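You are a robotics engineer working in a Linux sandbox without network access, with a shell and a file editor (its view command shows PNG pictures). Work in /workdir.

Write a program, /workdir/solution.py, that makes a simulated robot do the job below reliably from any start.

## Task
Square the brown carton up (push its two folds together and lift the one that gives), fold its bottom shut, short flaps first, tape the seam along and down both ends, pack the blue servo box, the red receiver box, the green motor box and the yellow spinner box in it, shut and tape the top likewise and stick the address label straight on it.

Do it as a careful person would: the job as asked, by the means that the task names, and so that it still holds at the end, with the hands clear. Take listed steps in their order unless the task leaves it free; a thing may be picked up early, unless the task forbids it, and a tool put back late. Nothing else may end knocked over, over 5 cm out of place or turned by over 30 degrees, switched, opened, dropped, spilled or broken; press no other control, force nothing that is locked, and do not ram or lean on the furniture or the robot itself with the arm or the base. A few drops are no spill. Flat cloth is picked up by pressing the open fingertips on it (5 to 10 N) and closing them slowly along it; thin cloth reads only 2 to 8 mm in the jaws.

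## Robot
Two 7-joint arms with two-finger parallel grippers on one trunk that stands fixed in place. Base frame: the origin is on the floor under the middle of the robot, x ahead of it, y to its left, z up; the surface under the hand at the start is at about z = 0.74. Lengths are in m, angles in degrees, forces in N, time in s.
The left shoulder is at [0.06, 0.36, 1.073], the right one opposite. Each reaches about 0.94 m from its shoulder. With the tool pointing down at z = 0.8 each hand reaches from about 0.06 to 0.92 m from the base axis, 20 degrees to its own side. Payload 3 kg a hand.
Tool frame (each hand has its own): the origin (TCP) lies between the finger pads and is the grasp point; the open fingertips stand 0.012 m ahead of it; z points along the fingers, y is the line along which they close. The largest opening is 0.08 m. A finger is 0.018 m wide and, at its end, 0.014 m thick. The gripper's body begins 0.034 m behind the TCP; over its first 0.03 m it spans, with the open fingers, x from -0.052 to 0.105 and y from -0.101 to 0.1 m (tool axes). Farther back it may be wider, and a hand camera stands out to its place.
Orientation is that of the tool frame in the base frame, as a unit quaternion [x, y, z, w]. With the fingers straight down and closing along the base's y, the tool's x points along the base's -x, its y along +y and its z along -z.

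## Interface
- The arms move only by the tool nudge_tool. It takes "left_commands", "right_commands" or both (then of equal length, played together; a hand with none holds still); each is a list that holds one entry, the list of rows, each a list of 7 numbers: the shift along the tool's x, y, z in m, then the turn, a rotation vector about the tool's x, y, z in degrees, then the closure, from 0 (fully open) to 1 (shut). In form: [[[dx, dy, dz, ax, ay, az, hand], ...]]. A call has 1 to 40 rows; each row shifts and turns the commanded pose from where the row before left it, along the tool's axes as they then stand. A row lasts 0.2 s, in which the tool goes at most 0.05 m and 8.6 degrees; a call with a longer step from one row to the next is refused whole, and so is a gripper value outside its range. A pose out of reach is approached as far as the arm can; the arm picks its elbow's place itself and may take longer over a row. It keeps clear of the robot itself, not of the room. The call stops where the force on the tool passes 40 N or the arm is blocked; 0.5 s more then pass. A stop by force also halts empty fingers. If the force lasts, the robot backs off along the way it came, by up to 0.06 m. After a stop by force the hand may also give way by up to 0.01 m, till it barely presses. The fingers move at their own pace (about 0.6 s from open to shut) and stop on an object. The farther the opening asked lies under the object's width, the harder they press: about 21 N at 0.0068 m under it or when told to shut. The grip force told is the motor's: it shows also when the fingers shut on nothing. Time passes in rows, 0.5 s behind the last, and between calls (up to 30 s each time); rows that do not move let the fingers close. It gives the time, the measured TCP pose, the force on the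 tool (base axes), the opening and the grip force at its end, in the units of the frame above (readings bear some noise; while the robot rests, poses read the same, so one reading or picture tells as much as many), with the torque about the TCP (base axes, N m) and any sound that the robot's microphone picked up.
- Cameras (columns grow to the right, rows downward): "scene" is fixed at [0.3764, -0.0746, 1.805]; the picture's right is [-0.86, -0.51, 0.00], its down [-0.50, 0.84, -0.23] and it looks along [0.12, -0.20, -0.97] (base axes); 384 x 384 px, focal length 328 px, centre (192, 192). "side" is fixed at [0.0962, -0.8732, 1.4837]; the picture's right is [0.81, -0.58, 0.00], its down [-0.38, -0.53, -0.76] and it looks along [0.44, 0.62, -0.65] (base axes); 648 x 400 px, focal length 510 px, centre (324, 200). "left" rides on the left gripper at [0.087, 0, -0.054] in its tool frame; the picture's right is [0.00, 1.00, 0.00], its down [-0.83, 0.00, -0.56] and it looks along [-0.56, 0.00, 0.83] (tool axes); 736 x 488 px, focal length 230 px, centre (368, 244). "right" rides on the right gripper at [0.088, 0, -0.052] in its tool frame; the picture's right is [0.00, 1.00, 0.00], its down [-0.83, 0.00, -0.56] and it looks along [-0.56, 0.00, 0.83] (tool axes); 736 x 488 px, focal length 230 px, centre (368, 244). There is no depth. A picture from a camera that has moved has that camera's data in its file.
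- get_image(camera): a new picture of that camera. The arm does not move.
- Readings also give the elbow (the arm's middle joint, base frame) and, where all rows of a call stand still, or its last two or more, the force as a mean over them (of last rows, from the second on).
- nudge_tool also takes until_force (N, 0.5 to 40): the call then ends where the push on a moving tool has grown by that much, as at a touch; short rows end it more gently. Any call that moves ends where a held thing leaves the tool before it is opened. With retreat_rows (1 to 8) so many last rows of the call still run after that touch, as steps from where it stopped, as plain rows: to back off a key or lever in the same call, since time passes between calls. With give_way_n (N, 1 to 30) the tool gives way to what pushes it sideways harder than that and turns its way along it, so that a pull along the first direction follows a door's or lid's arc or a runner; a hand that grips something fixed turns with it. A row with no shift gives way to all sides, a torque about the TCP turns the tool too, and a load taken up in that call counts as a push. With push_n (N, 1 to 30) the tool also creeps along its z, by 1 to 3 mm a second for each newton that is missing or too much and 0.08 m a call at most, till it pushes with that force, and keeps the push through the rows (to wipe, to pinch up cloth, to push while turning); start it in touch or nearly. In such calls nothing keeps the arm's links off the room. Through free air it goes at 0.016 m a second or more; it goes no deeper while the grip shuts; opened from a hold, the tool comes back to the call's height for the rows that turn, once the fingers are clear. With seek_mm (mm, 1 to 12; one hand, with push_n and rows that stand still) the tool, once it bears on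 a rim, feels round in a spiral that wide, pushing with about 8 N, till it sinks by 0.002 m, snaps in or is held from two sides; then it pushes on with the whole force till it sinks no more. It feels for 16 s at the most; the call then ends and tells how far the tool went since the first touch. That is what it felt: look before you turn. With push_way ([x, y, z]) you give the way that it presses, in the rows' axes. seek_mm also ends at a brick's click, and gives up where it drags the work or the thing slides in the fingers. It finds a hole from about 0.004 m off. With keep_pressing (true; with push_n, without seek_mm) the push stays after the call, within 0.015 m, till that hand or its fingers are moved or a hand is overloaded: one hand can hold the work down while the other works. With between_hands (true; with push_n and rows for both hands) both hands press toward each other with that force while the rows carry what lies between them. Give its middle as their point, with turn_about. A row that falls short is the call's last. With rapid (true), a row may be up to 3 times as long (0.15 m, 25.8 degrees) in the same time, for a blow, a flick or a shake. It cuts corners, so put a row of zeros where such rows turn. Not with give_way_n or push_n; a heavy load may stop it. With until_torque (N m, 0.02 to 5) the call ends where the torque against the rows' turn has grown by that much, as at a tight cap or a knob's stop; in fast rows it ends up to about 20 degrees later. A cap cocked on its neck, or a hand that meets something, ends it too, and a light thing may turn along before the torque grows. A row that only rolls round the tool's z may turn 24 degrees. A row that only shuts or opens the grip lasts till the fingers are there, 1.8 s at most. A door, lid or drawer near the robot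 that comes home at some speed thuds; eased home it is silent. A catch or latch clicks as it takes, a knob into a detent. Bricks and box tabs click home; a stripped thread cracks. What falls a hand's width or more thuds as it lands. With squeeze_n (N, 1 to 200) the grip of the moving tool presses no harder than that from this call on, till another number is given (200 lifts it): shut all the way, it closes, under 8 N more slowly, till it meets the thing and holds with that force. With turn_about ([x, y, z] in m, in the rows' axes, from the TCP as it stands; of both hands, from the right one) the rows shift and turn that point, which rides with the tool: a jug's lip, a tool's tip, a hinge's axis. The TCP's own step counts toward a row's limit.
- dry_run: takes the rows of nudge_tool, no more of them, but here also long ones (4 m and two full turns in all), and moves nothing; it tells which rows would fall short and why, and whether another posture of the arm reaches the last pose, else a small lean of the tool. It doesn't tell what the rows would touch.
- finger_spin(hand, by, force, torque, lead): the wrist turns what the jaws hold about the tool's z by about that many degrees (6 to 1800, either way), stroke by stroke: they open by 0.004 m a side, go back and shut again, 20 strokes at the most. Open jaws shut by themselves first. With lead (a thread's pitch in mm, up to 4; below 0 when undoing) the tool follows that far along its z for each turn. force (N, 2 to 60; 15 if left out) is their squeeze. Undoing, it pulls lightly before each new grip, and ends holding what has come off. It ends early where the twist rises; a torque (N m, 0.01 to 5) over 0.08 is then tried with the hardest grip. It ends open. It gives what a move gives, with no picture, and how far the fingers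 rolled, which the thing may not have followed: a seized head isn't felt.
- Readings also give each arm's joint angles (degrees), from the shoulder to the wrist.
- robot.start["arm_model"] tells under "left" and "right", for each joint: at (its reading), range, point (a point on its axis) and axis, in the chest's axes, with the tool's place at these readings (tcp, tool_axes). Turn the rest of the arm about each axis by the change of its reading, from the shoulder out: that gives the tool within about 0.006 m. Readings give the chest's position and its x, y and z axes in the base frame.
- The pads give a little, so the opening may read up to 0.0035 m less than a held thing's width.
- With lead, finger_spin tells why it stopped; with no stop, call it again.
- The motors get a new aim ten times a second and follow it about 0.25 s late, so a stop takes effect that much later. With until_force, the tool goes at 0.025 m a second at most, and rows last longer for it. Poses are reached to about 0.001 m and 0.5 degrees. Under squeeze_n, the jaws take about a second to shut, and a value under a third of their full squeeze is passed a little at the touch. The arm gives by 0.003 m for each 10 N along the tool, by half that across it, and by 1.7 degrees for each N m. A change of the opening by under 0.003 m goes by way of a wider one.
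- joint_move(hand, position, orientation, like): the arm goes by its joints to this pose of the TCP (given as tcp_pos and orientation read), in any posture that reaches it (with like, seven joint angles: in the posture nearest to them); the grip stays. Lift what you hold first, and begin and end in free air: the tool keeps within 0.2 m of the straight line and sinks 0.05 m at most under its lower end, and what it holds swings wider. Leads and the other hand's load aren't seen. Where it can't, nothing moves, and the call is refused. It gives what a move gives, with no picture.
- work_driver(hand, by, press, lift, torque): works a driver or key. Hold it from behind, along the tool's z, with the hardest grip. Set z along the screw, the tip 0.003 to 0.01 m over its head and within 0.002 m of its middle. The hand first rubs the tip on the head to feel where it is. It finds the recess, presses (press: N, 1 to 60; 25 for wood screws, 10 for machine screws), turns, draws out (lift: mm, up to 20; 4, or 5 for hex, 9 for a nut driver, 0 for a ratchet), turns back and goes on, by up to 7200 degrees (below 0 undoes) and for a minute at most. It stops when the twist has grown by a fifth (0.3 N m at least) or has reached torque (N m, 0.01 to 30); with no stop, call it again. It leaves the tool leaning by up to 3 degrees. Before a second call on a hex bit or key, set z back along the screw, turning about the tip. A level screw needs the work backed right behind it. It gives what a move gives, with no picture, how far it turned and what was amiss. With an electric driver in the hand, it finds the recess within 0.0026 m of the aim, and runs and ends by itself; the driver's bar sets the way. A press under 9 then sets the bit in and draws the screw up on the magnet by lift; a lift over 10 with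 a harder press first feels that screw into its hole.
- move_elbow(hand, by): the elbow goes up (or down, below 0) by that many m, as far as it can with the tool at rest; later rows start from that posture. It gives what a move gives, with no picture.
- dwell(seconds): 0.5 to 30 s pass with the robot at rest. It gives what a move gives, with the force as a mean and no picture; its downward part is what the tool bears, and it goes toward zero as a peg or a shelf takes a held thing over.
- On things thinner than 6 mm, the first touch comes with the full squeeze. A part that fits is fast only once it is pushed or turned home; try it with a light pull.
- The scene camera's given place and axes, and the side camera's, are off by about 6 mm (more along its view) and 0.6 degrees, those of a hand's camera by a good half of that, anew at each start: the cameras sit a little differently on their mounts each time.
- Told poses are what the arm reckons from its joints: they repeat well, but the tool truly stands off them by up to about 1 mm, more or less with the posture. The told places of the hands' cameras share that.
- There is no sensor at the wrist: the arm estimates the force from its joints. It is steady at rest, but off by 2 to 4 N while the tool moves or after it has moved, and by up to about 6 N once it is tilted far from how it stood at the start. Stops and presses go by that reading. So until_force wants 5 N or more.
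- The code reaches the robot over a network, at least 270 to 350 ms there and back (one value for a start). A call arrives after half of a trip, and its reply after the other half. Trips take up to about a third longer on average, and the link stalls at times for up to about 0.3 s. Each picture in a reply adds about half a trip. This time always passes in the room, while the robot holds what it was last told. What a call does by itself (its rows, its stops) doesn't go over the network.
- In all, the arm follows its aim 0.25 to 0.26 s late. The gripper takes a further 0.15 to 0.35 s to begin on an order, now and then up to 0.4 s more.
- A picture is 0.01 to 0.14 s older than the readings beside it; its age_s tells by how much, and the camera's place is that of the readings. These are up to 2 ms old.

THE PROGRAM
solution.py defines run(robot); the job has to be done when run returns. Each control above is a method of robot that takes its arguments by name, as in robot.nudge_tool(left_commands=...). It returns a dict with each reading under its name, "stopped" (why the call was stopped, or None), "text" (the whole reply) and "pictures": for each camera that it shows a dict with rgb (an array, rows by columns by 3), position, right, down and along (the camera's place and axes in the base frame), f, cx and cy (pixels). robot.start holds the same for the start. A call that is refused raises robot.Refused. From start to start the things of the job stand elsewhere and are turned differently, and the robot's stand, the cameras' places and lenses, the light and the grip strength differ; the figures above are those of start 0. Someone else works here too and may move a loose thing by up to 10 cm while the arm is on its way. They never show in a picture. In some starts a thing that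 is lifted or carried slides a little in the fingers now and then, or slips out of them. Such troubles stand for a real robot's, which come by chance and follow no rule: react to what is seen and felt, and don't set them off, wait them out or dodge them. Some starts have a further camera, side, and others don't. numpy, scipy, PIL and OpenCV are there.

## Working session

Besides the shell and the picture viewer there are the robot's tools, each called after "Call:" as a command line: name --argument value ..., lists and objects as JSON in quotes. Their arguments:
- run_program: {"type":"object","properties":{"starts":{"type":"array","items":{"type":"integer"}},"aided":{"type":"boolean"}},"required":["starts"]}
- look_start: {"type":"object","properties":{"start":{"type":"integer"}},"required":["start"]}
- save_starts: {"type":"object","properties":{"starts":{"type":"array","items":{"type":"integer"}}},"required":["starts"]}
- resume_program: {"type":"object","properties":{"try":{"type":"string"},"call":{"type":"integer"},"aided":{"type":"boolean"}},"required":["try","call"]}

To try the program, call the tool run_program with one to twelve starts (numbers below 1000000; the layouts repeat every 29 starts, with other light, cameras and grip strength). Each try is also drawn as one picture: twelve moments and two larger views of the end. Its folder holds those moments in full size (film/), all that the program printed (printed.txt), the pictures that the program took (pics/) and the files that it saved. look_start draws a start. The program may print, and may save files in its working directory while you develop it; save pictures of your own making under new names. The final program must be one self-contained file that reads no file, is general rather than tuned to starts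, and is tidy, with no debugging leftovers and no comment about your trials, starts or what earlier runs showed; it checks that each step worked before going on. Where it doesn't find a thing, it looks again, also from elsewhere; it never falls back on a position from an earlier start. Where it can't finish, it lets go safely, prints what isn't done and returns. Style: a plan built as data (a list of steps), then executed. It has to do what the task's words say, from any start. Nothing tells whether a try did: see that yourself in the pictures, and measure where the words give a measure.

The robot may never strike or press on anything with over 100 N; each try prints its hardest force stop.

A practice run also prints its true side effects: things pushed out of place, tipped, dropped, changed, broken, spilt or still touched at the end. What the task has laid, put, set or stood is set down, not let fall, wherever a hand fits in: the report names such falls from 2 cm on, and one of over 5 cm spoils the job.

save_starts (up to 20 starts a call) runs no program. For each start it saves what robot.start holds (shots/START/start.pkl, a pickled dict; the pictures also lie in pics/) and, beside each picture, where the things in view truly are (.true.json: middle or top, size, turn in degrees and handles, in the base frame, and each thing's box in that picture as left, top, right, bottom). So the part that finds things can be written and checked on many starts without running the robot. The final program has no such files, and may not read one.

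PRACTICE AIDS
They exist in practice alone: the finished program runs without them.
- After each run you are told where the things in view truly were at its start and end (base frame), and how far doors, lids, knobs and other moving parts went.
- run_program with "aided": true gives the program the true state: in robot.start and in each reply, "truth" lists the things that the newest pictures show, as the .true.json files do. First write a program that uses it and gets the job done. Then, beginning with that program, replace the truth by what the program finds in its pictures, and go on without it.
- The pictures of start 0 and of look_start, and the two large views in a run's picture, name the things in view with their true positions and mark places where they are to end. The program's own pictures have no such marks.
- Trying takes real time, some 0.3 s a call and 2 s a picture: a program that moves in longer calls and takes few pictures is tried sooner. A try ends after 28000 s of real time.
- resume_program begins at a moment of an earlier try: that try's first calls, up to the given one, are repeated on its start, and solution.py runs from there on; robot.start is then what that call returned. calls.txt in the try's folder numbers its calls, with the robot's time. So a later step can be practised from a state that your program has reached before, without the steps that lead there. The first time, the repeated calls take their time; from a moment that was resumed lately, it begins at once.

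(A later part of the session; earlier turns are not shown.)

```bash
cd /workdir; cat src/p4*.py
```

```text
# ---------------------------------------------------------------- the things

class Carton:
    """Where the carton is and how it stands: lying (middle None) with its wall's angle, or upright with its flaps'."""

    def __init__(self, site, middle, angles, skew=0.0):
        self.site, self.middle, self.angles, self.skew = vec(*site), middle, vec(*angles), skew

    def top(self):
        """The height of the shut flaps."""
        return self.middle + HEIGHT + CARD

    def shape(self, *angles):
        return tube_shape(angles[0]) if self.middle is None else upright_shape(self.middle, *angles)

    def pieces(self):
        return [at(self.site, piece) for piece in self.shape(*self.angles, self.skew)]

    def solids(self):
        if self.middle is None:
            corners = np.vstack(self.shape(*self.angles))
            return [Solid(at(self.site, block(corners.min(axis=0), corners.max(axis=0))))]
        return [Solid(piece) for piece in self.pieces()]

    def fitted(self, pictures, values, leeway, **options):
        """The carton fitted to the pictures from these values on, and the share of its outline that agrees."""
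        spread = SITE_SPREAD + (leeway,) * len(self.angles) + (2,)
        values, support = fit(pictures, "card", standing(self.shape), values, spread, **options)
        return Carton(values[:3], self.middle, values[3:-1], values[-1]), support

    def values(self):
        return vec(*self.site, *self.angles, self.skew)

    def refit(self, pictures):
        """The carton as the pictures show it near its site, with any angles."""
        choices = np.arange(2, 120, 8) if self.middle is None else np.arange(-110, 91, 10)
        model, values = standing(self.shape), self.fitted(pictures, self.values(), 5)[0].values()
        for index in range(3, len(values) - 1):
            trials = [np.where(np.arange(len(values)) == index, angle, values) for angle in (values[index], *choices)]
            values = max(trials, key=lambda trial: overlap(pictures, "card", model(trial)) - 2 * abs(trial - values).sum())
        return self.fitted(pictures, values, 10)

    def seek(self, pictures, reach=0.14):
        """The same, if it may have been moved."""
        found, (x, y, yaw) = self.refit(pictures), self.site
        others = [(2,), (30,), (60,), (88,)] if self.middle is None else [found[0].angles]
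        for angles in [self.angles] + others:
            if found[1] < 0.55:
                region = x - reach, x + reach, y - reach, y + reach
                site = search(pictures, "card", self.shape(*angles), yaw + np.arange(-84, 85, 6), region)[0]
                found = max(found, Carton(site, self.middle, angles).refit(pictures), key=lambda entry: entry[1])
        return found


Grasp = namedtuple("Grasp", "shortfall hand quarter tilt askew")


class Box:
    """A box, with its size as it stands and the height that it stands on."""

    def __init__(self, site, size, base=TABLE):
        self.site, self.size, self.base = vec(*site), size, base

    def corners(self):
        return at(self.site, box_shape(self.size, self.base)[0])

    def solids(self):
        return [Solid(self.corners())]

    def pose(self, grasp, askew=0):
        R = turn(Z, self.site[2] + 90 * grasp.quarter + askew) @ DOWN @ turn(Y, grasp.tilt)
        return vec(*self.site[:2], self.base + self.size[2] - 0.001), R

    def width(self, grasp):
        return self.size[1 - grasp.quarter % 2]

    def opening(self, grasp):
        return min(self.width(grasp) + 0.022, 0.08)


class Gun:
    """The tape gun, lying on its proper side (1) or on the other one (-1)."""

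    def __init__(self, site, side=1):
        self.site, self.side = vec(*site), side

    def pieces(self):
        return [at(self.site, piece) for piece in gun_shape(self.side)]

    def blocks(self):
        (x, y), top = GUN_ROLL, GUN_Z + 0.029
        parts = [((x - a, y - b, TABLE), (x + a, y + b, top)) for a, b in ((0.055, 0.03), (0.03, 0.055))]
        parts += [((-0.07, -0.013, TABLE), (0.013, 0.03, top)), GUN_HANDLE]
        return [at(self.site, block(*part) * (1, self.side, 1)) for part in parts]

    def solids(self):
        return [Solid(corners) for corners in self.blocks()]


class Feeder:
    def __init__(self, site):
        self.site = vec(*site)

    def solids(self):
        label = block((-LABEL[0] / 2, -0.046, LABEL_Z - 0.006), (LABEL[0] / 2, 0.046, LABEL_Z + 0.002))
        return [Solid(at(self.site, corners)) for corners in (block(*FEEDER), label)]


# ---------------------------------------------------------------- where to work

ELBOW_ROOM = 0.012
SQUARING_SHIFT = 0.036
PACKING_TILTS, ANY_TILTS = (22, 12, 30), (10, 0, 22, -12, 34, 46)


def filled(pieces):
    """Points all over the pieces."""
    return np.vstack([a + (b - a) * np.linspace(0, 1, 2 + int(np.linalg.norm(b - a) / 0.025))[:, None]
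                      for piece in pieces for a, b in itertools.combinations(piece, 2)])


def thinned(points, pitch=0.012):
    return points[np.unique(np.round(points / pitch), axis=0, return_index=True)[1]]


def lack(needed, had):
    return np.maximum(needed - had, 0)


class Stage:
    """The room that the hands and the carton need at one place of work, in the carton's frame."""

    def __init__(self, wish, footing, pieces, pairs=(), left=(), right=()):
        self.wish, self.footing = vec(*wish), footing
        self.poses = {"left": [*left, *(pair[0] for pair in pairs)], "right": [*right, *(pair[1] for pair in pairs)]}
        points = np.vstack([filled(pieces)] + [hand_points(pose) for hand in HANDS for pose in self.poses[hand]])
        self.points = thinned(points[(points[:, 2] < TABLE + 0.11) | (points[:, 0] > 0.16)])

    def costs(self, bench, sites):
        """How unfit each of these sites, all of one yaw, is for the work."""
        shifts, yaw = (sites * (1, 1, 0))[:, None], (0, 0, sites[0, 2])
        points = at(yaw, self.points) + shifts
        room = clearance(points, bench.fixtures())
        cost = 3 * lack(0.02, room) + 12 * lack(0.006, room) + 4 * lack(bench.front + self.footing, sites[:, 0])
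        for hand in HANDS:
            p, R = map(np.array, zip(*placed(yaw, self.poses[hand])))
            cost += 8 * lack(strain(hand, p + shifts, R).max(axis=1), 0)
        for box in bench.boxes.values():
            cost += 0.012 * (clearance(points, box.solids()) < ELBOW_ROOM)
        return cost + np.linalg.norm((sites - self.wish) * (0.5, 1, 0.002), axis=1)

    def cost(self, bench, site):
        return self.costs(bench, vec(*site)[None])[0]

    def best_site(self, bench, extra=lambda sites: 0):
        grids = [self.wish + plane(ramp(-0.09, 0.09, 0.01), ramp(-0.09, 0.06, 0.01), yaw).reshape(-1, 3) for yaw in (-10, -5, 0, 5, 10)]
        return np.vstack(grids)[np.argmin(np.concatenate([self.costs(bench, sites) + extra(sites) for sites in grids]))]


def tape_poses(top):
    return [taping(LENGTH + 0.022, top - 0.055, 112), taping(LENGTH, top, 110), taping(-LENGTH - 0.01, top, 20),
            taping(-LENGTH - 0.01, top - 0.055, 20), taping(-LENGTH - 0.05, top - 0.055, 55)]


def stages():
    """The places where the carton is opened, where its bottom is shut, where it is packed, and labelled."""
    high, low, squared = ON_FLAPS + HEIGHT + CARD, ON_BOTTOM + HEIGHT + CARD, (0, -SQUARING_SHIFT - 0.005, 0)
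    return {
        "lying": Stage((0.53, -0.3, 0), 0.09, tube_shape(2) + [at(squared, piece) for piece in tube_shape(90) + tube_shape(135)],
                       [(backstop(-0.012, 8), lifter(0, -0.012)), (backstop(0, 28), lifter(90, 0))]
                       + [placed(squared, clamp(TABLE + 0.108, LENGTH + out, 35, 0)) for out in (0, 0.03)]),
        "bottom up": Stage((0.565, -0.31, 0), 0.115, [np.vstack([ring(0.135, z) for z in (TABLE, high)])],
                           [clamp(ON_FLAPS, LENGTH + 0.03, 15, 90), placed((0, 0, 90), on_short_flaps(-25)),
                            on_long_flaps(ON_FLAPS, -25), clamp(ON_FLAPS - 0.015, WIDTH + 0.02, 35, -90),
                            clamp(ON_FLAPS - 0.015, WIDTH, 35, -90)],
                           [over_seam(high, 0), beside_seam(high, 0)], tape_poses(high)),
        "top up": Stage((0.545, -0.315, 0), 0.105, upright_shape(ON_BOTTOM, -60, -25, -125, -125),
                        [clamp(ON_BOTTOM + 0.015, WIDTH + out, 28, 90) for out in (0, 0.03)]
                        + [in_long_flaps(-125), on_long_flaps(ON_BOTTOM, -78)],
                        [on_rim(0), over_seam(low, 0), beside_seam(low, 0)], tape_poses(low) + [on_short_flap(X, -30)]),
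        "label": Stage((0.56, -0.31, 0), 0.08, upright_shape(ON_BOTTOM, 90, 90, 90, 90), [],
                       [on_label(0.015, 0), on_label(0.1, 0)], [laying(angle) for angle in (51, 13)]),
    }


class Bench:
    """What is known of the table and the things on it."""

    def __init__(self, front, mat, leaflet):
        self.front, self.mat, self.leaflet = front, mat, leaflet
        self.feeder = self.gun = None
        self.boxes = {}

    def area(self):
        return self.front, self.front + 0.52, self.mat - 0.85, self.mat - 0.015

    def fixtures(self, gun=True):
        leaflet = Solid(block((0, -0.8, 0), (0.1, -0.2, 0.3)) @ turn(Y, 30).T + vec(self.leaflet, 0, TABLE))
        kit = Solid(block((0, self.mat - 1.2, TABLE), (1.2, self.mat - 0.88, TABLE + 0.075)))
        return [leaflet, kit] + self.feeder.solids() + (self.gun.solids() if gun else [])

    def solids(self, but=None):
        """Everything on the table except the carton and the named thing."""
        return self.fixtures(but != "gun") + [box.solids()[0] for name, box in self.boxes.items() if name != but]

    def shortfall(self, hand, pose, opening, solids):
        """What a hand lacks in room and reach to come to a pose on a box, and a lesser cost for comfort."""
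        cloths = Solid(block((0, self.mat + 0.025, TABLE), (1.2, 0.6, TABLE + 0.085)))
        way = pose, backed(pose, 0.03), backed(pose, 0.075), moved(backed(pose, 0.075), Z * 0.05)
        points, twist = np.vstack([hand_points(station, opening) for station in way]), wrist_turn(hand, pose)
        room, from_cloths = min(clearance(points, solids), points[:, 2].min() - TABLE), clearance(points, [cloths])
        return (lack(0.005, room) + lack(strain(hand, *pose), 0.012) + 0.002 * lack(twist, 150) + 0.1 * lack(-0.01, from_cloths),
                0.1 * lack(0.015, min(room, from_cloths)) + 3e-6 * twist)

    def best_grasp(self, box, solids, tilts=ANY_TILTS, hands=HANDS):
        """The grasp with most room and easiest reach."""
        ranked = []
        for choice in itertools.product(hands, range(4), tilts, (0, -12, 12)):
            grasp = Grasp(0, *choice)
            shortfall, cost = self.shortfall(grasp.hand, box.pose(grasp, grasp.askew), box.opening(grasp), solids)
            cost += 2e-5 * (abs(grasp.tilt - tilts[0]) + 4 * abs(grasp.askew)) + 0.02 * box.width(grasp) + 5e-4 * (grasp.hand == "left")
            ranked.append((shortfall + cost, grasp._replace(shortfall=shortfall)))
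        return min(ranked)[1]

    def packing_grasp(self, box, solids):
        return self.best_grasp(box, solids, PACKING_TILTS, ["right"])

    def slide(self, start, goal):
        """The sites through which the flat carton is best drawn from one site to another."""
        points, fixtures = thinned(filled(tube_shape(2))), self.fixtures()
        first, last = beside(start, 0, -0.075), beside(goal, 0, -0.075)
        ways = [np.vstack([np.linspace(first, first + (last - first) * shares + vec(*detour, 0), 7),
                           np.linspace(first + (last - first) * shares + vec(*detour, 0), last, 7)[1:]])
                for shares in ((0.5, 0.5, 0.5), (0.7, 0.7, 0.1), (0.1, 0.1, 0.9), (1, 0, 0.5), (0, 1, 0.5))
                for detour in ((0, 0), (-0.025, 0), (0, 0.02), (0, -0.02))]

        def cost(way):
            room = clearance(np.array([at(beside(site, 0, 0.075), points) for site in way]), fixtures)
            return np.sum(lack(0.015, room)) + 0.05 * np.linalg.norm(np.diff(way[:, :2], axis=0), axis=1).sum()

        return [beside(site, 0, 0.075) for site in min(ways, key=cost)]

    def spot_for(self, name, grasp, busy, carton):
        """The box put down anew, out of the busy points, where it can be taken from beside the carton's solids."""
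        box, solids = self.boxes[name], self.solids(name)
        grid = plane(ramp(self.front + 0.045, 0.84, 0.015), ramp(self.mat - 0.78, self.mat - 0.04, 0.015), TABLE + 0.02).reshape(-1, 3)
        room = np.minimum(clearance(grid[:, None], solids), cKDTree(busy[:, :2]).query(grid[:, :2])[0])
        costs = (6 * lack(0.06, room) + 0.3 * np.linalg.norm(grid[:, :2] - box.site[:2], axis=1)
                 + 6 * lack(strain(grasp.hand, grid, DOWN), 0.03))
        ranked = []
        for index, heading in itertools.product(np.argsort(costs)[:90], (0, 90, 180, -90)):
            there = Box((*grid[index, :2], heading - 90 * grasp.quarter), box.size)
            shortfall = (self.shortfall(grasp.hand, there.pose(grasp), box.opening(grasp), solids)[0]
                         + lack(0.014, clearance(busy, there.solids())) + lack(0.012, clearance(filled([there.corners()]), solids)))
            ranked.append((costs[index] + 30 * shortfall + 1e-4 * abs(wrap(there.site[2] - box.site[2])), there))
        ranked = sorted(ranked, key=lambda entry: entry[0])[:30]
        return min(ranked, key=lambda entry: entry[0] + 20 * self.packing_grasp(entry[1], solids + carton).shortfall)[1]

    def spot_for_gun(self, carton):
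        """Where the gun can be laid down from hanging by its handle's end."""
        solids, points = self.solids("gun") + carton, thinned(filled(Gun((0, 0, 0)).blocks()))

        def cost(site):
            poses = placed(site, [by_gun_end(1, angle, 0.01) for angle in (0, 45, 90)] + [with_gun(Z * GUN_Z, np.eye(3))])
            room = clearance(np.vstack([at(site, points)] + [hand_points(pose, 0.056) for pose in poses]), solids)
            return (lack(0.03, room) + 3 * lack(0.008, room) + lack(self.front + 0.06, at(site, (*GUN_ROLL, 0))[0])
                    + sum(lack(strain("right", *pose), -0.01) + 0.002 * lack(wrist_turn("right", pose), 140) for pose in poses))

        return min(itertools.product(ramp(self.front + 0.1, 0.72, 0.025), ramp(self.mat - 0.8, self.mat - 0.5, 0.025),
                                     (-30, -45, -60, 45, 60, 80)), key=cost)
```

```bash
cd /workdir; cat src/p5*.py
```

```text
# ---------------------------------------------------------------- finding things

SURVEY = [
    (view((0.45, 0.02, 1.15), (0.72, -0.06, TABLE), 80), view((0.44, -0.5, 1.15), (0.66, -0.5, TABLE), 90)),
    (view((0.42, 0.08, 1.02), (0.78, -0.2, TABLE), 52), view((0.44, -0.62, 1.02), (0.82, -0.42, TABLE), 118)),
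    (view((0.58, 0.06, 1.08), (0.64, 0.01, TABLE), 55), view((0.6, -0.6, 1.08), (0.65, -0.57, TABLE), 125)),
    (view((0.66, 0.13, 1.12), (0.66, -0.17, TABLE), 0), view((0.58, -0.66, 1.12), (0.58, -0.38, TABLE), 180)),
]
SITE_SPREAD = (0.02, 0.02, 20)


class Eyes:
    """The cameras on the hands."""

    def __init__(self, robot, arms):
        self.robot, self.arms = robot, arms
        self.mounts, self.casts = {hand: np.zeros(6) for hand in HANDS}, {}

    def look(self, *hands):
        pictures = [Picture(hand, self.robot.get_image(camera=hand)["pictures"][hand], self.arms.width(hand), self.mounts[hand])
                    for hand in hands]
        for picture in pictures if self.casts else ():
            other = HANDS[picture.hand == "left"]
            points = hand_points(self.arms.pose(other), self.arms.width(other))
            ahead = points[(points - picture.eye) @ picture.axes[:, 2] > 0.02]
            picture.hide([ahead] if len(ahead) else [])
            picture.balance(self.casts[picture.hand])
        return pictures

    def survey(self, ceiling):
        """Pictures of the whole table. The first survey also calibrates the cameras."""
        pictures = []
        self.arms.opening.update(left=0.08, right=0.08)
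        for pair in SURVEY:
            self.arms.travel(ceiling, *pair)
            pictures += self.look(*HANDS)
        if not self.casts:
            self.mounts = calibrate(pictures)
            for picture in pictures:
                picture.correct(self.mounts[picture.hand])
            self.casts = {hand: table_cast([p for p in pictures if p.hand == hand]) for hand in HANDS}
            for picture in pictures:
                picture.balance(self.casts[picture.hand])
        return pictures

    def slide_of(self, hand, kind, corners):
        """How far a held thing, given by its corners in the tool's frame, has slid: (shift, turn), and the support."""
        p, R = self.arms.pose(hand)

        def model(values):
            x, z, pitch, y, yaw = values
            return [p + (corners @ (turn(Y, pitch) @ turn(Z, yaw)).T + vec(x, y, z)) @ R.T]

        (x, z, pitch, _, _), support = fit(self.look(hand), kind, model, np.zeros(5), (0.01, 0.005, 5, 0.001, 1), (24, 16, 12, 8, 5, 3, 3))
        return (vec(x, 0, z), turn(Y, pitch)), support


def likeliest(candidates, enough=1.0):
    """Of (thing, support) pairs the best supported one, or the first that has enough."""
    best = None, -1.0
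    for candidate in candidates:
        best = max(best, candidate, key=lambda entry: entry[1])
        if best[1] >= enough:
            break
    return best


def find(pictures, kind, pieces, yaws, region, turns=(0,), count=1, **options):
    """Fits of a rigid shape, each as (site, support)."""
    return [fit(pictures, kind, standing(lambda: pieces), site + Z * extra, SITE_SPREAD, **options)
            for site in search(pictures, kind, pieces, yaws, region, count) for extra in turns]


def find_gun(pictures, bench):
    pictures = [picture for picture in pictures if picture.hand == "right"]
    region = bench.front + 0.05, bench.front + 0.65, -1.0, -0.35
    return likeliest(((Gun(site, side), support) for side in (1, -1)
                      for site, support in find(pictures, "gun", gun_shape(side), np.arange(-180, 180, 6), region, count=2)), 0.6)


def find_feeder(pictures, bench):
    """The feeder, at the site of its label."""
    region, fits = (bench.front + 0.1, bench.front + 0.6, -0.35, bench.mat), []
    for site, support in find(pictures, "dark", feeder_shape(), np.arange(-45, 46, 6), region, (-30, 0, 30), 3):
        site, more = fit(pictures, "paper", standing(label_shape), site, (0.004, 0.004, 2), (4, 3, 3))
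        fits.append((Feeder(site), (support + more) / 2))
    return likeliest(fits)


def find_flat(pictures, bench):
    site, support = find(pictures, "card", tube_shape(2), np.arange(-90, 90, 6), bench.area())[0]
    return Carton(site, None, [2]), support


def find_box(pictures, name, region, bases):
    """A box that stands on any of its faces, at one of these heights."""
    def fits(size, base):
        site, support = likeliest(find(pictures, name, box_shape(size, base), np.arange(0, 180, 15), region,
                                       range(0, 180, 30), 3, reaches=(6, 4, 3, 3)))
        return Box(site, size, base), support - 0.05 * (size != BOXES[name])

    a, b, c = BOXES[name]
    return likeliest((fits(size, base) for base in bases for size in ((a, b, c), (c, b, a), (a, c, b))), 0.65)


def tape_cover(pictures, carton):
    """The taped share of the seam, and of the upper part of the near and the far wall."""
    end, top = LENGTH + CARD, carton.top()

    def share(views, line):
        points = at(carton.site, line + vec(-0.055, -0.008, 0.008, 0.055)[:, None, None] * Y)
        browns = [sample([picture], "brown", points) for picture in views]
        return np.mean(np.max([np.min(b[1:3], axis=0) - np.mean(b[::3], axis=0) for b in browns], axis=0) > 0.13)

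    walls = [share([p for p in pictures if side * (p.eye[0] - carton.site[0]) > end],
                   np.linspace((side * end, 0, top - 0.01), (side * end, 0, top - 0.035), 10)) for side in (-1, 1)]
    return [share(pictures, np.linspace((0.008 - end, 0, top), (end - 0.008, 0, top), 50)), *walls]
```

```bash
cd /workdir; sed -n 1,330p src/p6*.py
```

```text
# ---------------------------------------------------------------- the job

PARK = {"left": (vec(0.35, 0.35, 1.1), DOWN), "right": (vec(0.45, -0.62, 1.1), DOWN)}

# Opening the flat carton: the raised wall's angle and how far each hand pushes its fold in.
POP = [(0, 0.002), (6, 0.002), (6, 0.008), (12, 0.006), (18, 0.005), (24, 0.004), (30, 0.003)] + [(a, 0.002) for a in range(34, 91, 4)]

# The tape gun's roller, as (x beyond the carton's end, z over its top, pitch), and the pace of each stretch.
UP_FAR_END = [([(0.03, 0.06, 100), (0.021, 0, 108), (0.019, -0.052, 112)], 0.015), ([(0.004, -0.039, 112)], 0.003),
              ([(0.004, -0.003, 112)], 0.006), ([(0.004, 0.004, 112), (0.004, 0.007, 110), (0, 0.008, 100)], 0.003),
              ([(-0.068, 0.008, 85)], 0.006)]
DOWN_NEAR_END = [([(-0.067, 0.008, 80), (-0.028, 0.008, 70), (0.002, 0.008, 60)], 0.008),
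                 ([(0.016, 0.008, 55), (0.015, -0.003, 20), (0.006, -0.005, 20)], 0.004), ([(0.006, -0.042, 20)], 0.006),
                 ([(0.018, -0.05, 25), (0.02, -0.05, 55)], 0.004), ([(0.064, -0.05, 55)], 0.006), ([(0.074, 0.05, 62)], 0.02)]

# Where the left camera looks at the carton from, as (x, y, height over it); the right one stands opposite.
SIDE_VIEWS = (-0.08, 0.2, 0.17), (0.05, 0.22, 0.26)


class Job:
    def __init__(self, robot):
        self.arms = Arms(robot)
        self.eyes = Eyes(robot, self.arms)
        self.stages, self.sites, self.packed = stages(), {}, {}
        self.bench = self.carton = self.doubted = self.gun_home = None
        self.laden, self.put_down = (), None

    # ---- getting about, and looking

    def ceiling(self):
        """The height at which a hand passes over everything."""
        return max(TABLE + 0.115, np.vstack(self.carton.pieces())[:, 2].max() + 0.03) if self.carton else TABLE + 0.16

    def reach(self, site, left=None, right=None, opening=0.0):
        """Take the empty hands over everything to poses of a site's frame. A hand without a pose gets out of the way."""
        poses = {hand: pose for hand, pose in zip(HANDS, (left, right)) if pose and hand not in self.laden}
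        self.arms.opening.update(dict.fromkeys(poses, opening))
        self.arms.travel(self.ceiling() + 0.1 * bool(self.laden), **{**PARK, **dict(zip(poses, placed(site, poses.values())))})
        self.arms.settle()

    def look_from(self, **views):
        self.reach((0, 0, 0), **{hand: within_reach(hand, pose) for hand, pose in views.items()}, opening=0.08)
        return self.eyes.look(*(hand for hand in views if hand not in self.laden))

    def look_over(self, site, height, aside=0.13):
        """Two pictures of a place, by the nearer hand."""
        hand = "left" if site[1] > -0.22 else "right"
        views = placed((*site[:2], 0), [facing(-aside, y, height, TABLE) for y in (-0.05, 0.05)])
        return [picture for pose in views for picture in self.look_from(**{hand: pose})]

    def hidden(self, pictures, *things):
        for picture, thing in itertools.product(pictures, things):
            picture.hide(thing.pieces())
        return pictures

    def locate(self, name, pictures, finder, *hiding):
        """Find a thing in the pictures, and look closer if they leave a doubt."""
        thing, support = finder(self.hidden(pictures, *hiding))
        if support < 0.5:
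            closer = self.hidden(self.look_over(thing.site, max(self.ceiling() + 0.1, 1.0)), *hiding)
            thing, support = likeliest([(thing, support), finder(closer), finder(pictures + closer)])
        require(support > 0.35, f"the {name} isn't found")
        return thing

    def take_stock(self):
        """Find everything that is still on the table."""
        pictures = self.eyes.survey(self.ceiling())
        bench = self.bench = self.bench or Bench(*table_edges(pictures), leaflet_foot(pictures))
        self.carton = self.carton or self.locate("carton", pictures, lambda seen: find_flat(seen, bench))
        bench.feeder = bench.feeder or self.locate("label", pictures, lambda seen: find_feeder(seen, bench))
        tall = [self.carton] * (self.carton.middle is not None)
        bench.gun = self.locate("tape gun", pictures, lambda seen: find_gun(seen, bench), *tall)
        for name in BOXES:
            if name not in self.packed:
                self.locate_box(name, self.hidden(pictures, bench.gun), tall)

    def locate_box(self, name, pictures, hiding):
        """A box stands on the table, unless it has fallen into the carton or onto something."""
        bench, (x, y, _) = self.bench, self.carton.site
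        box, support = find_box(pictures, name, bench.area(), [TABLE])
        if support < 0.5 and self.carton.middle == ON_BOTTOM:
            bases = [FLOOR] + [other.base + other.size[2] for other in self.packed.values()]
            inside, more = find_box(self.look_over(self.carton.site, 1.04, 0.04), name, (x - 0.1, x + 0.1, y - 0.07, y + 0.07), bases)
            if more > max(support, 0.25):
                self.packed[name] = inside
                bench.boxes.pop(name, None)
                return
        if support < 0.5:
            bases, region = TABLE + vec(0, 0.02, 0.04, 0.075, 0.115), np.add(bench.area(), (-0.02, 0, 0, 0.05))
            box = self.locate(f"{name} box", pictures, lambda seen: find_box(seen, name, region, bases), bench.gun)
        bench.boxes[name] = box

    def see_carton(self):
        """Look at the carton from two sides and take its site and angles from the pictures, which are given back."""
        corners, pictures = np.vstack(self.carton.pieces()), []
        middle, top = (corners.min(axis=0) + corners.max(axis=0)) / 2, corners[:, 2].max()
        for x, y, above in SIDE_VIEWS:
            height, target = max(top, TABLE + 0.1) + above, max(top - 0.04, TABLE)
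            pair = placed((*middle[:2], 0), [facing(x, y, height, target), facing(-x, -y, height, target)])
            pictures += self.look_from(**dict(zip(HANDS, pair)))
            carton, support = self.carton.seek(pictures)
            if support > 0.52 and len(pictures) > 1:
                break
        require(support > 0.4, "the carton isn't found")
        self.carton = carton
        return pictures

    def confirm_carton(self, *hands):
        """A last look from close by. A doubt that a full look has since cleared isn't raised again."""
        carton, doubted = self.carton, self.doubted
        found, support = carton.fitted(self.eyes.look(*hands), carton.values(), 4, reaches=(20, 12, 8, 5, 4, 3))
        if support < 0.4 or gap(found.site, carton.site) > 0.011:
            self.doubted = carton.site
            require(doubted is not None and gap(doubted, carton.site) < 0.005, "the carton seems to have moved")

    # ---- the boxes

    def home_in(self, name, hand, kind, shape, site, pose_at, distances):
        """Bring a hand nearer to a thing in stages, with a look at each. Gives the thing's site."""
        for distance in distances:
            seen, support = fit(self.eyes.look(hand), kind, standing(lambda: shape), site, (0.006, 0.006, 5))
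            require(support > 0.3 and gap(seen, site) < 0.016, f"the {name} isn't where it was")
            site = seen
            self.arms.go(hand, backed(pose_at(site), distance), **({"pace": 0.03} if distance else {"until_force": 10}))
        require(np.linalg.norm(self.arms.pose(hand)[0] - pose_at(site)[0]) < 0.005, f"the hand met something at the {name}")
        return site

    def pick(self, name, grasp):
        """Take a box up. Gives its corners in the tool's frame."""
        arms, box, hand = self.arms, self.bench.boxes[name], grasp.hand
        self.reach((0, 0, 0), **{hand: backed(box.pose(grasp, grasp.askew), 0.075)}, opening=box.opening(grasp))
        box.site = self.home_in(f"{name} box", hand, name, box_shape(box.size, box.base), box.site,
                                lambda site: Box(site, box.size, box.base).pose(grasp, grasp.askew), (0.03, 0))
        require(abs(arms.grip(hand, 0) - box.width(grasp) + 0.0015) < 0.005, f"the {name} box isn't gripped")
        pose = arms.aim[hand]
        self.laden, self.put_down = (hand,), lambda: self.put_back(hand, pose)
        arms.go(hand, moved(backed(pose, 0.04), Z * 0.005), pace=0.02)
        p, R = box.pose(grasp)
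        return (box.corners() - p) @ R

    def bring(self, name, hand, corners, R, there, hover):
        """Carry the box over a place and see how it has slid. Gives the hand's pose that stands it there."""
        self.arms.travel(self.ceiling() + there.size[2] - 0.012, **{hand: moved(standing_on(corners, R, there), Z * hover)})
        require(self.arms.width(hand) > 0.01, f"the {name} box slipped out")
        (shift, turned), support = self.eyes.slide_of(hand, name, corners)
        return standing_on(corners @ turned.T + shift if support > 0.4 else corners, R, there)

    def set_down(self, hand, pose):
        """Lower the box from over the pose till it stands, and let it go."""
        arms = self.arms
        arms.go(hand, moved(pose, Z * 0.025), pace=0.025)
        arms.go(hand, moved(pose, Z * -0.002), until_force=8, pace=0.005)
        width = arms.width(hand)
        arms.grip(hand, min(width + 0.012, 0.08) if width > 0.01 else 0.06)
        self.laden, self.put_down = (), None
        arms.shift(hand, Z * 0.06, pace=0.015)

    def put_back(self, hand, pose):
        if self.arms.width(hand) > 0.01:
            self.arms.travel(self.ceiling() + 0.05, **{hand: moved(pose, Z * 0.04)})
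            self.set_down(hand, pose)

    def put_aside(self, name, busy, carton):
        """Move a box out of the busy points, to where it can be taken from beside the carton's solids."""
        bench, box = self.bench, self.bench.boxes[name]
        grasp = bench.best_grasp(box, bench.solids(name) + self.carton.solids())
        there = bench.spot_for(name, grasp, busy, carton)
        corners = self.pick(name, grasp)
        self.set_down(grasp.hand, self.bring(name, grasp.hand, corners, there.pose(grasp)[1], there, 0.045))
        self.check_box(name, grasp.hand, there)
        bench.boxes[name] = there

    def check_box(self, name, hand, there):
        shape = box_shape(there.size, there.base)
        site, support = fit(self.eyes.look(hand), name, standing(lambda: shape), there.site, (0.006, 0.006, 5))
        require(support > 0.25 and gap(site, there.site) < 0.02, f"the {name} box doesn't stand where it was put")

    def choose_sites(self):
        """Where to work. Gives the points that the work takes up."""
        self.sites = {name: stage.best_site(self.bench) for name, stage in self.stages.items() if name != "label"}
        lying, site = self.stages["lying"], self.carton.site
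        if lying.cost(self.bench, site) < lying.cost(self.bench, self.sites["lying"]) + 0.03:
            self.sites["lying"] = site
        swept = [at(between_site, filled(tube_shape(2))) for between_site in self.bench.slide(site, self.sites["lying"])]
        return thinned(np.vstack([at(site, self.stages[name].points) for name, site in self.sites.items()] + swept))

    def make_room(self):
        """Put aside the boxes that are in the way of the work, or couldn't be got at beside the open carton."""
        if self.carton.angles[0] > 15:
            return
        bench, busy = self.bench, self.choose_sites()
        carton = Carton(self.sites["top up"], ON_BOTTOM, (-45, -20, -75, -75)).solids()
        waiting = [name for name, box in bench.boxes.items() if clearance(busy, box.solids()) < ELBOW_ROOM
                   or bench.packing_grasp(box, bench.solids(name) + carton).shortfall > 0.004]
        while waiting:
            name = min(waiting, key=lambda n: bench.best_grasp(bench.boxes[n], bench.solids(n)).shortfall)
            waiting.remove(name)
            self.put_aside(name, busy, carton)

    def slot(self, box, grasp, side):
        """The box as it would stand at one side of the carton, on the floor or on a packed one."""
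        offset = side * max(0.032, box.size[grasp.quarter % 2] / 2 + 0.004)
        site = beside(self.carton.site, 0, offset, -90 * (side + grasp.quarter))
        column = Box(site, (*box.size[:2], 0.2)).solids()
        tops = [other.base + other.size[2] for other in self.packed.values() if clearance(filled([other.corners()]), column) < -0.003]
        return Box(site, box.size, max([FLOOR] + tops))

    def pack(self, name):
        if name in self.packed:
            return
        arms, bench, carton = self.arms, self.bench, self.carton.solids()
        if bench.packing_grasp(bench.boxes[name], bench.solids(name) + carton).shortfall > 0.005:
            self.put_aside(name, at(self.carton.site, self.stages["top up"].points), carton)
        box = bench.boxes[name]
        grasp = bench.packing_grasp(box, bench.solids(name) + carton)
        there = min((self.slot(box, grasp, side) for side in (1, -1)), key=lambda slot: slot.base)
        R = there.pose(grasp._replace(tilt=PACKING_TILTS[0]))[1]
        pose = self.bring(name, "right", self.pick(name, grasp), R, there, 1.0 - there.base - box.size[2])
        self.confirm_carton("right")
        arms.go("right", moved(pose, Z * (0.92 - pose[0][2])))
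        self.set_down("right", pose)
        arms.go("right", moved(pose, Z * (1.0 - pose[0][2])))
        self.check_box(name, "right", there)
        self.packed[name] = there
        del bench.boxes[name]

    # ---- the carton

    def slide_carton(self):
        """Draw the flat carton under two fingertips to the place where it is opened."""
        self.see_carton()
        arms, start, goal = self.arms, self.carton.site, self.sites["lying"]
        if gap(start, goal) < 0.012 or self.carton.angles[0] > 15:
            return
        self.reach(start, right=on_flat(0.07), opening=0.08)
        self.confirm_carton("right")
        arms.move(right=placed(start, [on_flat(0.015)]))
        arms.move(right=placed(start, [on_flat(-0.004)]), pace=0.004)
        arms.move(right=[placed(site, [on_flat(-0.004)])[0] for site in self.bench.slide(start, goal)], pace=0.012, degrees=3)
        arms.shift("right", Z * 0.03, pace=0.01)
        self.carton.site = goal
        self.see_carton()
        require(gap(self.carton.site, goal) < 0.02, "the flat carton didn't follow the fingers")

    def square_up(self):
        """Push the folds together, lift the right one, and bend the carton on so that it springs back square."""
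        arms, site, angle = self.arms, self.carton.site, self.carton.angles[0]
        stations = [(backstop(inward, np.interp(a, (30, 60), (8, 28))), lifter(a, inward)) for a, inward in POP if a >= min(angle - 6, 72)]
        outside = [moved(pose, Y * 0.014 * side) for pose, side in zip(stations[0], (1, -1))]
        self.reach(site, *(moved(pose, Z * 0.1) for pose in outside))
        self.confirm_carton(*HANDS)
        arms.pair(site, [[moved(pose, Z * 0.008) for pose in outside]], pace=0.02)
        arms.pair(site, [outside] + stations[:3], pace=0.0025)
        if stations[3:]:
            arms.pair(site, stations[3:], pace=0.006, degrees=3)
        site = self.carton.site = beside(site, 0, -SQUARING_SHIFT)
        arms.move(right=placed(site, [bender(106, 0, 12, 0.003), bender(106, 0), bender(108, -0.003)]), pace=0.003, degrees=3)
        arms.shift("left", at((0, 0, site[2]), (0, 0.03, 0.06)), at((0, 0, site[2]), (0, 0.1, 0.2)), pace=0.02)
        arms.move(right=placed(site, [bender(a, -0.003) for a in ramp(110, 128, 2.5)]))
        arms.move(right=placed(site, [bender(a, -0.003) for a in ramp(129, 137, 1)]), until_force=10)
        arms.wait(2)
        back = [bender(a, np.interp(a, (70, 100, 130), (0.008, 0.005, 0))) for a in ramp(129, 70, 3)]
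        arms.move(right=placed(site, back + [moved(back[-1], vec(0, -0.05, 0.05))]))
        self.carton.angles[0] = 88
        self.see_carton()
        require(abs(self.carton.angles[0] - 90) < 8, "the carton isn't square")

    def stand_up(self):
        """Take the carton between both hands and tip it onto its top flaps."""
        if self.carton.middle is not None:
            return
        arms, (x, y, _) = self.arms, self.sites["bottom up"]
        site, goal = beside(self.carton.site, 0, -0.108 * cos(self.carton.angles[0])), vec(x, y, 0)
        z, half = TABLE + 0.108, LENGTH - 0.0017
        self.reach(site, *clamp(z + 0.12, LENGTH + 0.03, 35, 0))
        self.confirm_carton(*HANDS)
        arms.pair(site, [clamp(z, LENGTH + 0.03, 35, 0), clamp(z, LENGTH + 0.007, 35, 0)], pace=0.025)
        arms.pair(site, [clamp(z, half, 35, 0)], pace=0.004)
        arms.pair(site, [clamp(z + 0.03, half, 35, 0), clamp(z + 0.1, half, 10, 0)], pace=0.01, degrees=3)
        self.carry([(between_site, clamp(z + 0.1, half, 10, roll, roll / 6000))
                    for between_site, roll in zip(np.linspace(site, goal, 19), np.linspace(0, 90, 19))])
        arms.pair(goal, [clamp(ON_FLAPS + 0.02, half, 15, 90, 0.015)], pace=0.012)
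        arms.pair(goal, [clamp(ON_FLAPS, out, 15, 90, 0.015) for out in (half, LENGTH + 0.007, LENGTH + 0.04)], pace=0.004)
        self.carton = Carton((x, y, 90), ON_FLAPS, (0, 0, 0, 0))
        self.see_carton()

    def carry(self, stations, **options):
        """Move both hands, with the carton between them, through (site, pair of poses in its frame)."""
        self.laden, self.put_down = HANDS, self.lower_carton
        self.arms.move(*zip(*(placed(site, pair) for site, pair in stations)), **options)
        self.laden, self.put_down = (), None

    def lower_carton(self):
        self.arms.move(*([moved(self.arms.aim[hand], Z * -0.13)] for hand in HANDS), until_force=6)

    def fold_bottom_short_flaps(self):
        arms, site = self.arms, self.carton.site
        self.reach(site, *on_short_flaps(-25, 0.08), opening=0.08)
        self.confirm_carton(*HANDS)
        arms.pair(site, [on_short_flaps(a) for a in [*ramp(-25, 90, 10), *ramp(95, 155, 5)]])
        arms.wait(4)
        arms.pair(site, [on_short_flaps(a) for a in ramp(150, 60, 5)] + [on_short_flaps(60, 0.1)])
        self.carton.angles[:2] = 85
        self.see_carton()
        require(min(self.carton.angles[:2]) > 60, "the short flaps didn't stay down")

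    def turn_lengthwise(self):
        """Pinch a long flap and turn the carton, so that its seam will point away from the robot."""
        arms, site, goal = self.arms, self.carton.site, self.sites["bottom up"]
        if abs(site[2] - goal[2]) < 12:
            return
        self.reach(site, right=pinching(0.07), opening=0.04)
        self.confirm_carton("right")
        arms.move(right=placed(site, [pinching(0)]), pace=0.02)
        require(arms.grip("right", 0) > 0.0008, "the long flap isn't gripped")
        way = [placed(between_site, [pinching(0.004)])[0] for between_site in np.linspace(site, goal, 19)]
        arms.move(right=way + placed(goal, [pinching(0)]), pace=0.015)
        arms.grip("right", 0.032)
        arms.shift("right", Z * 0.06)
        self.carton.site = goal
        self.see_carton()
        require(abs(self.carton.site[2] - goal[2]) < 12, "the carton didn't turn")

    def shut_long_flaps(self, x=0.0):
        """Press one long flap down with each hand, so far beyond the carton's middle. Gives the site of that place."""
        site, middle, first = beside(self.carton.site, x, 0), self.carton.middle, min(*self.carton.angles[2:], 45) - 18
        outside = [moved(pose, Y * 0.012 * side) for pose, side in zip(on_long_flaps(middle, first), (1, -1))]
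        self.reach(site, *(moved(pose, Z * 0.08) for pose in outside))
```

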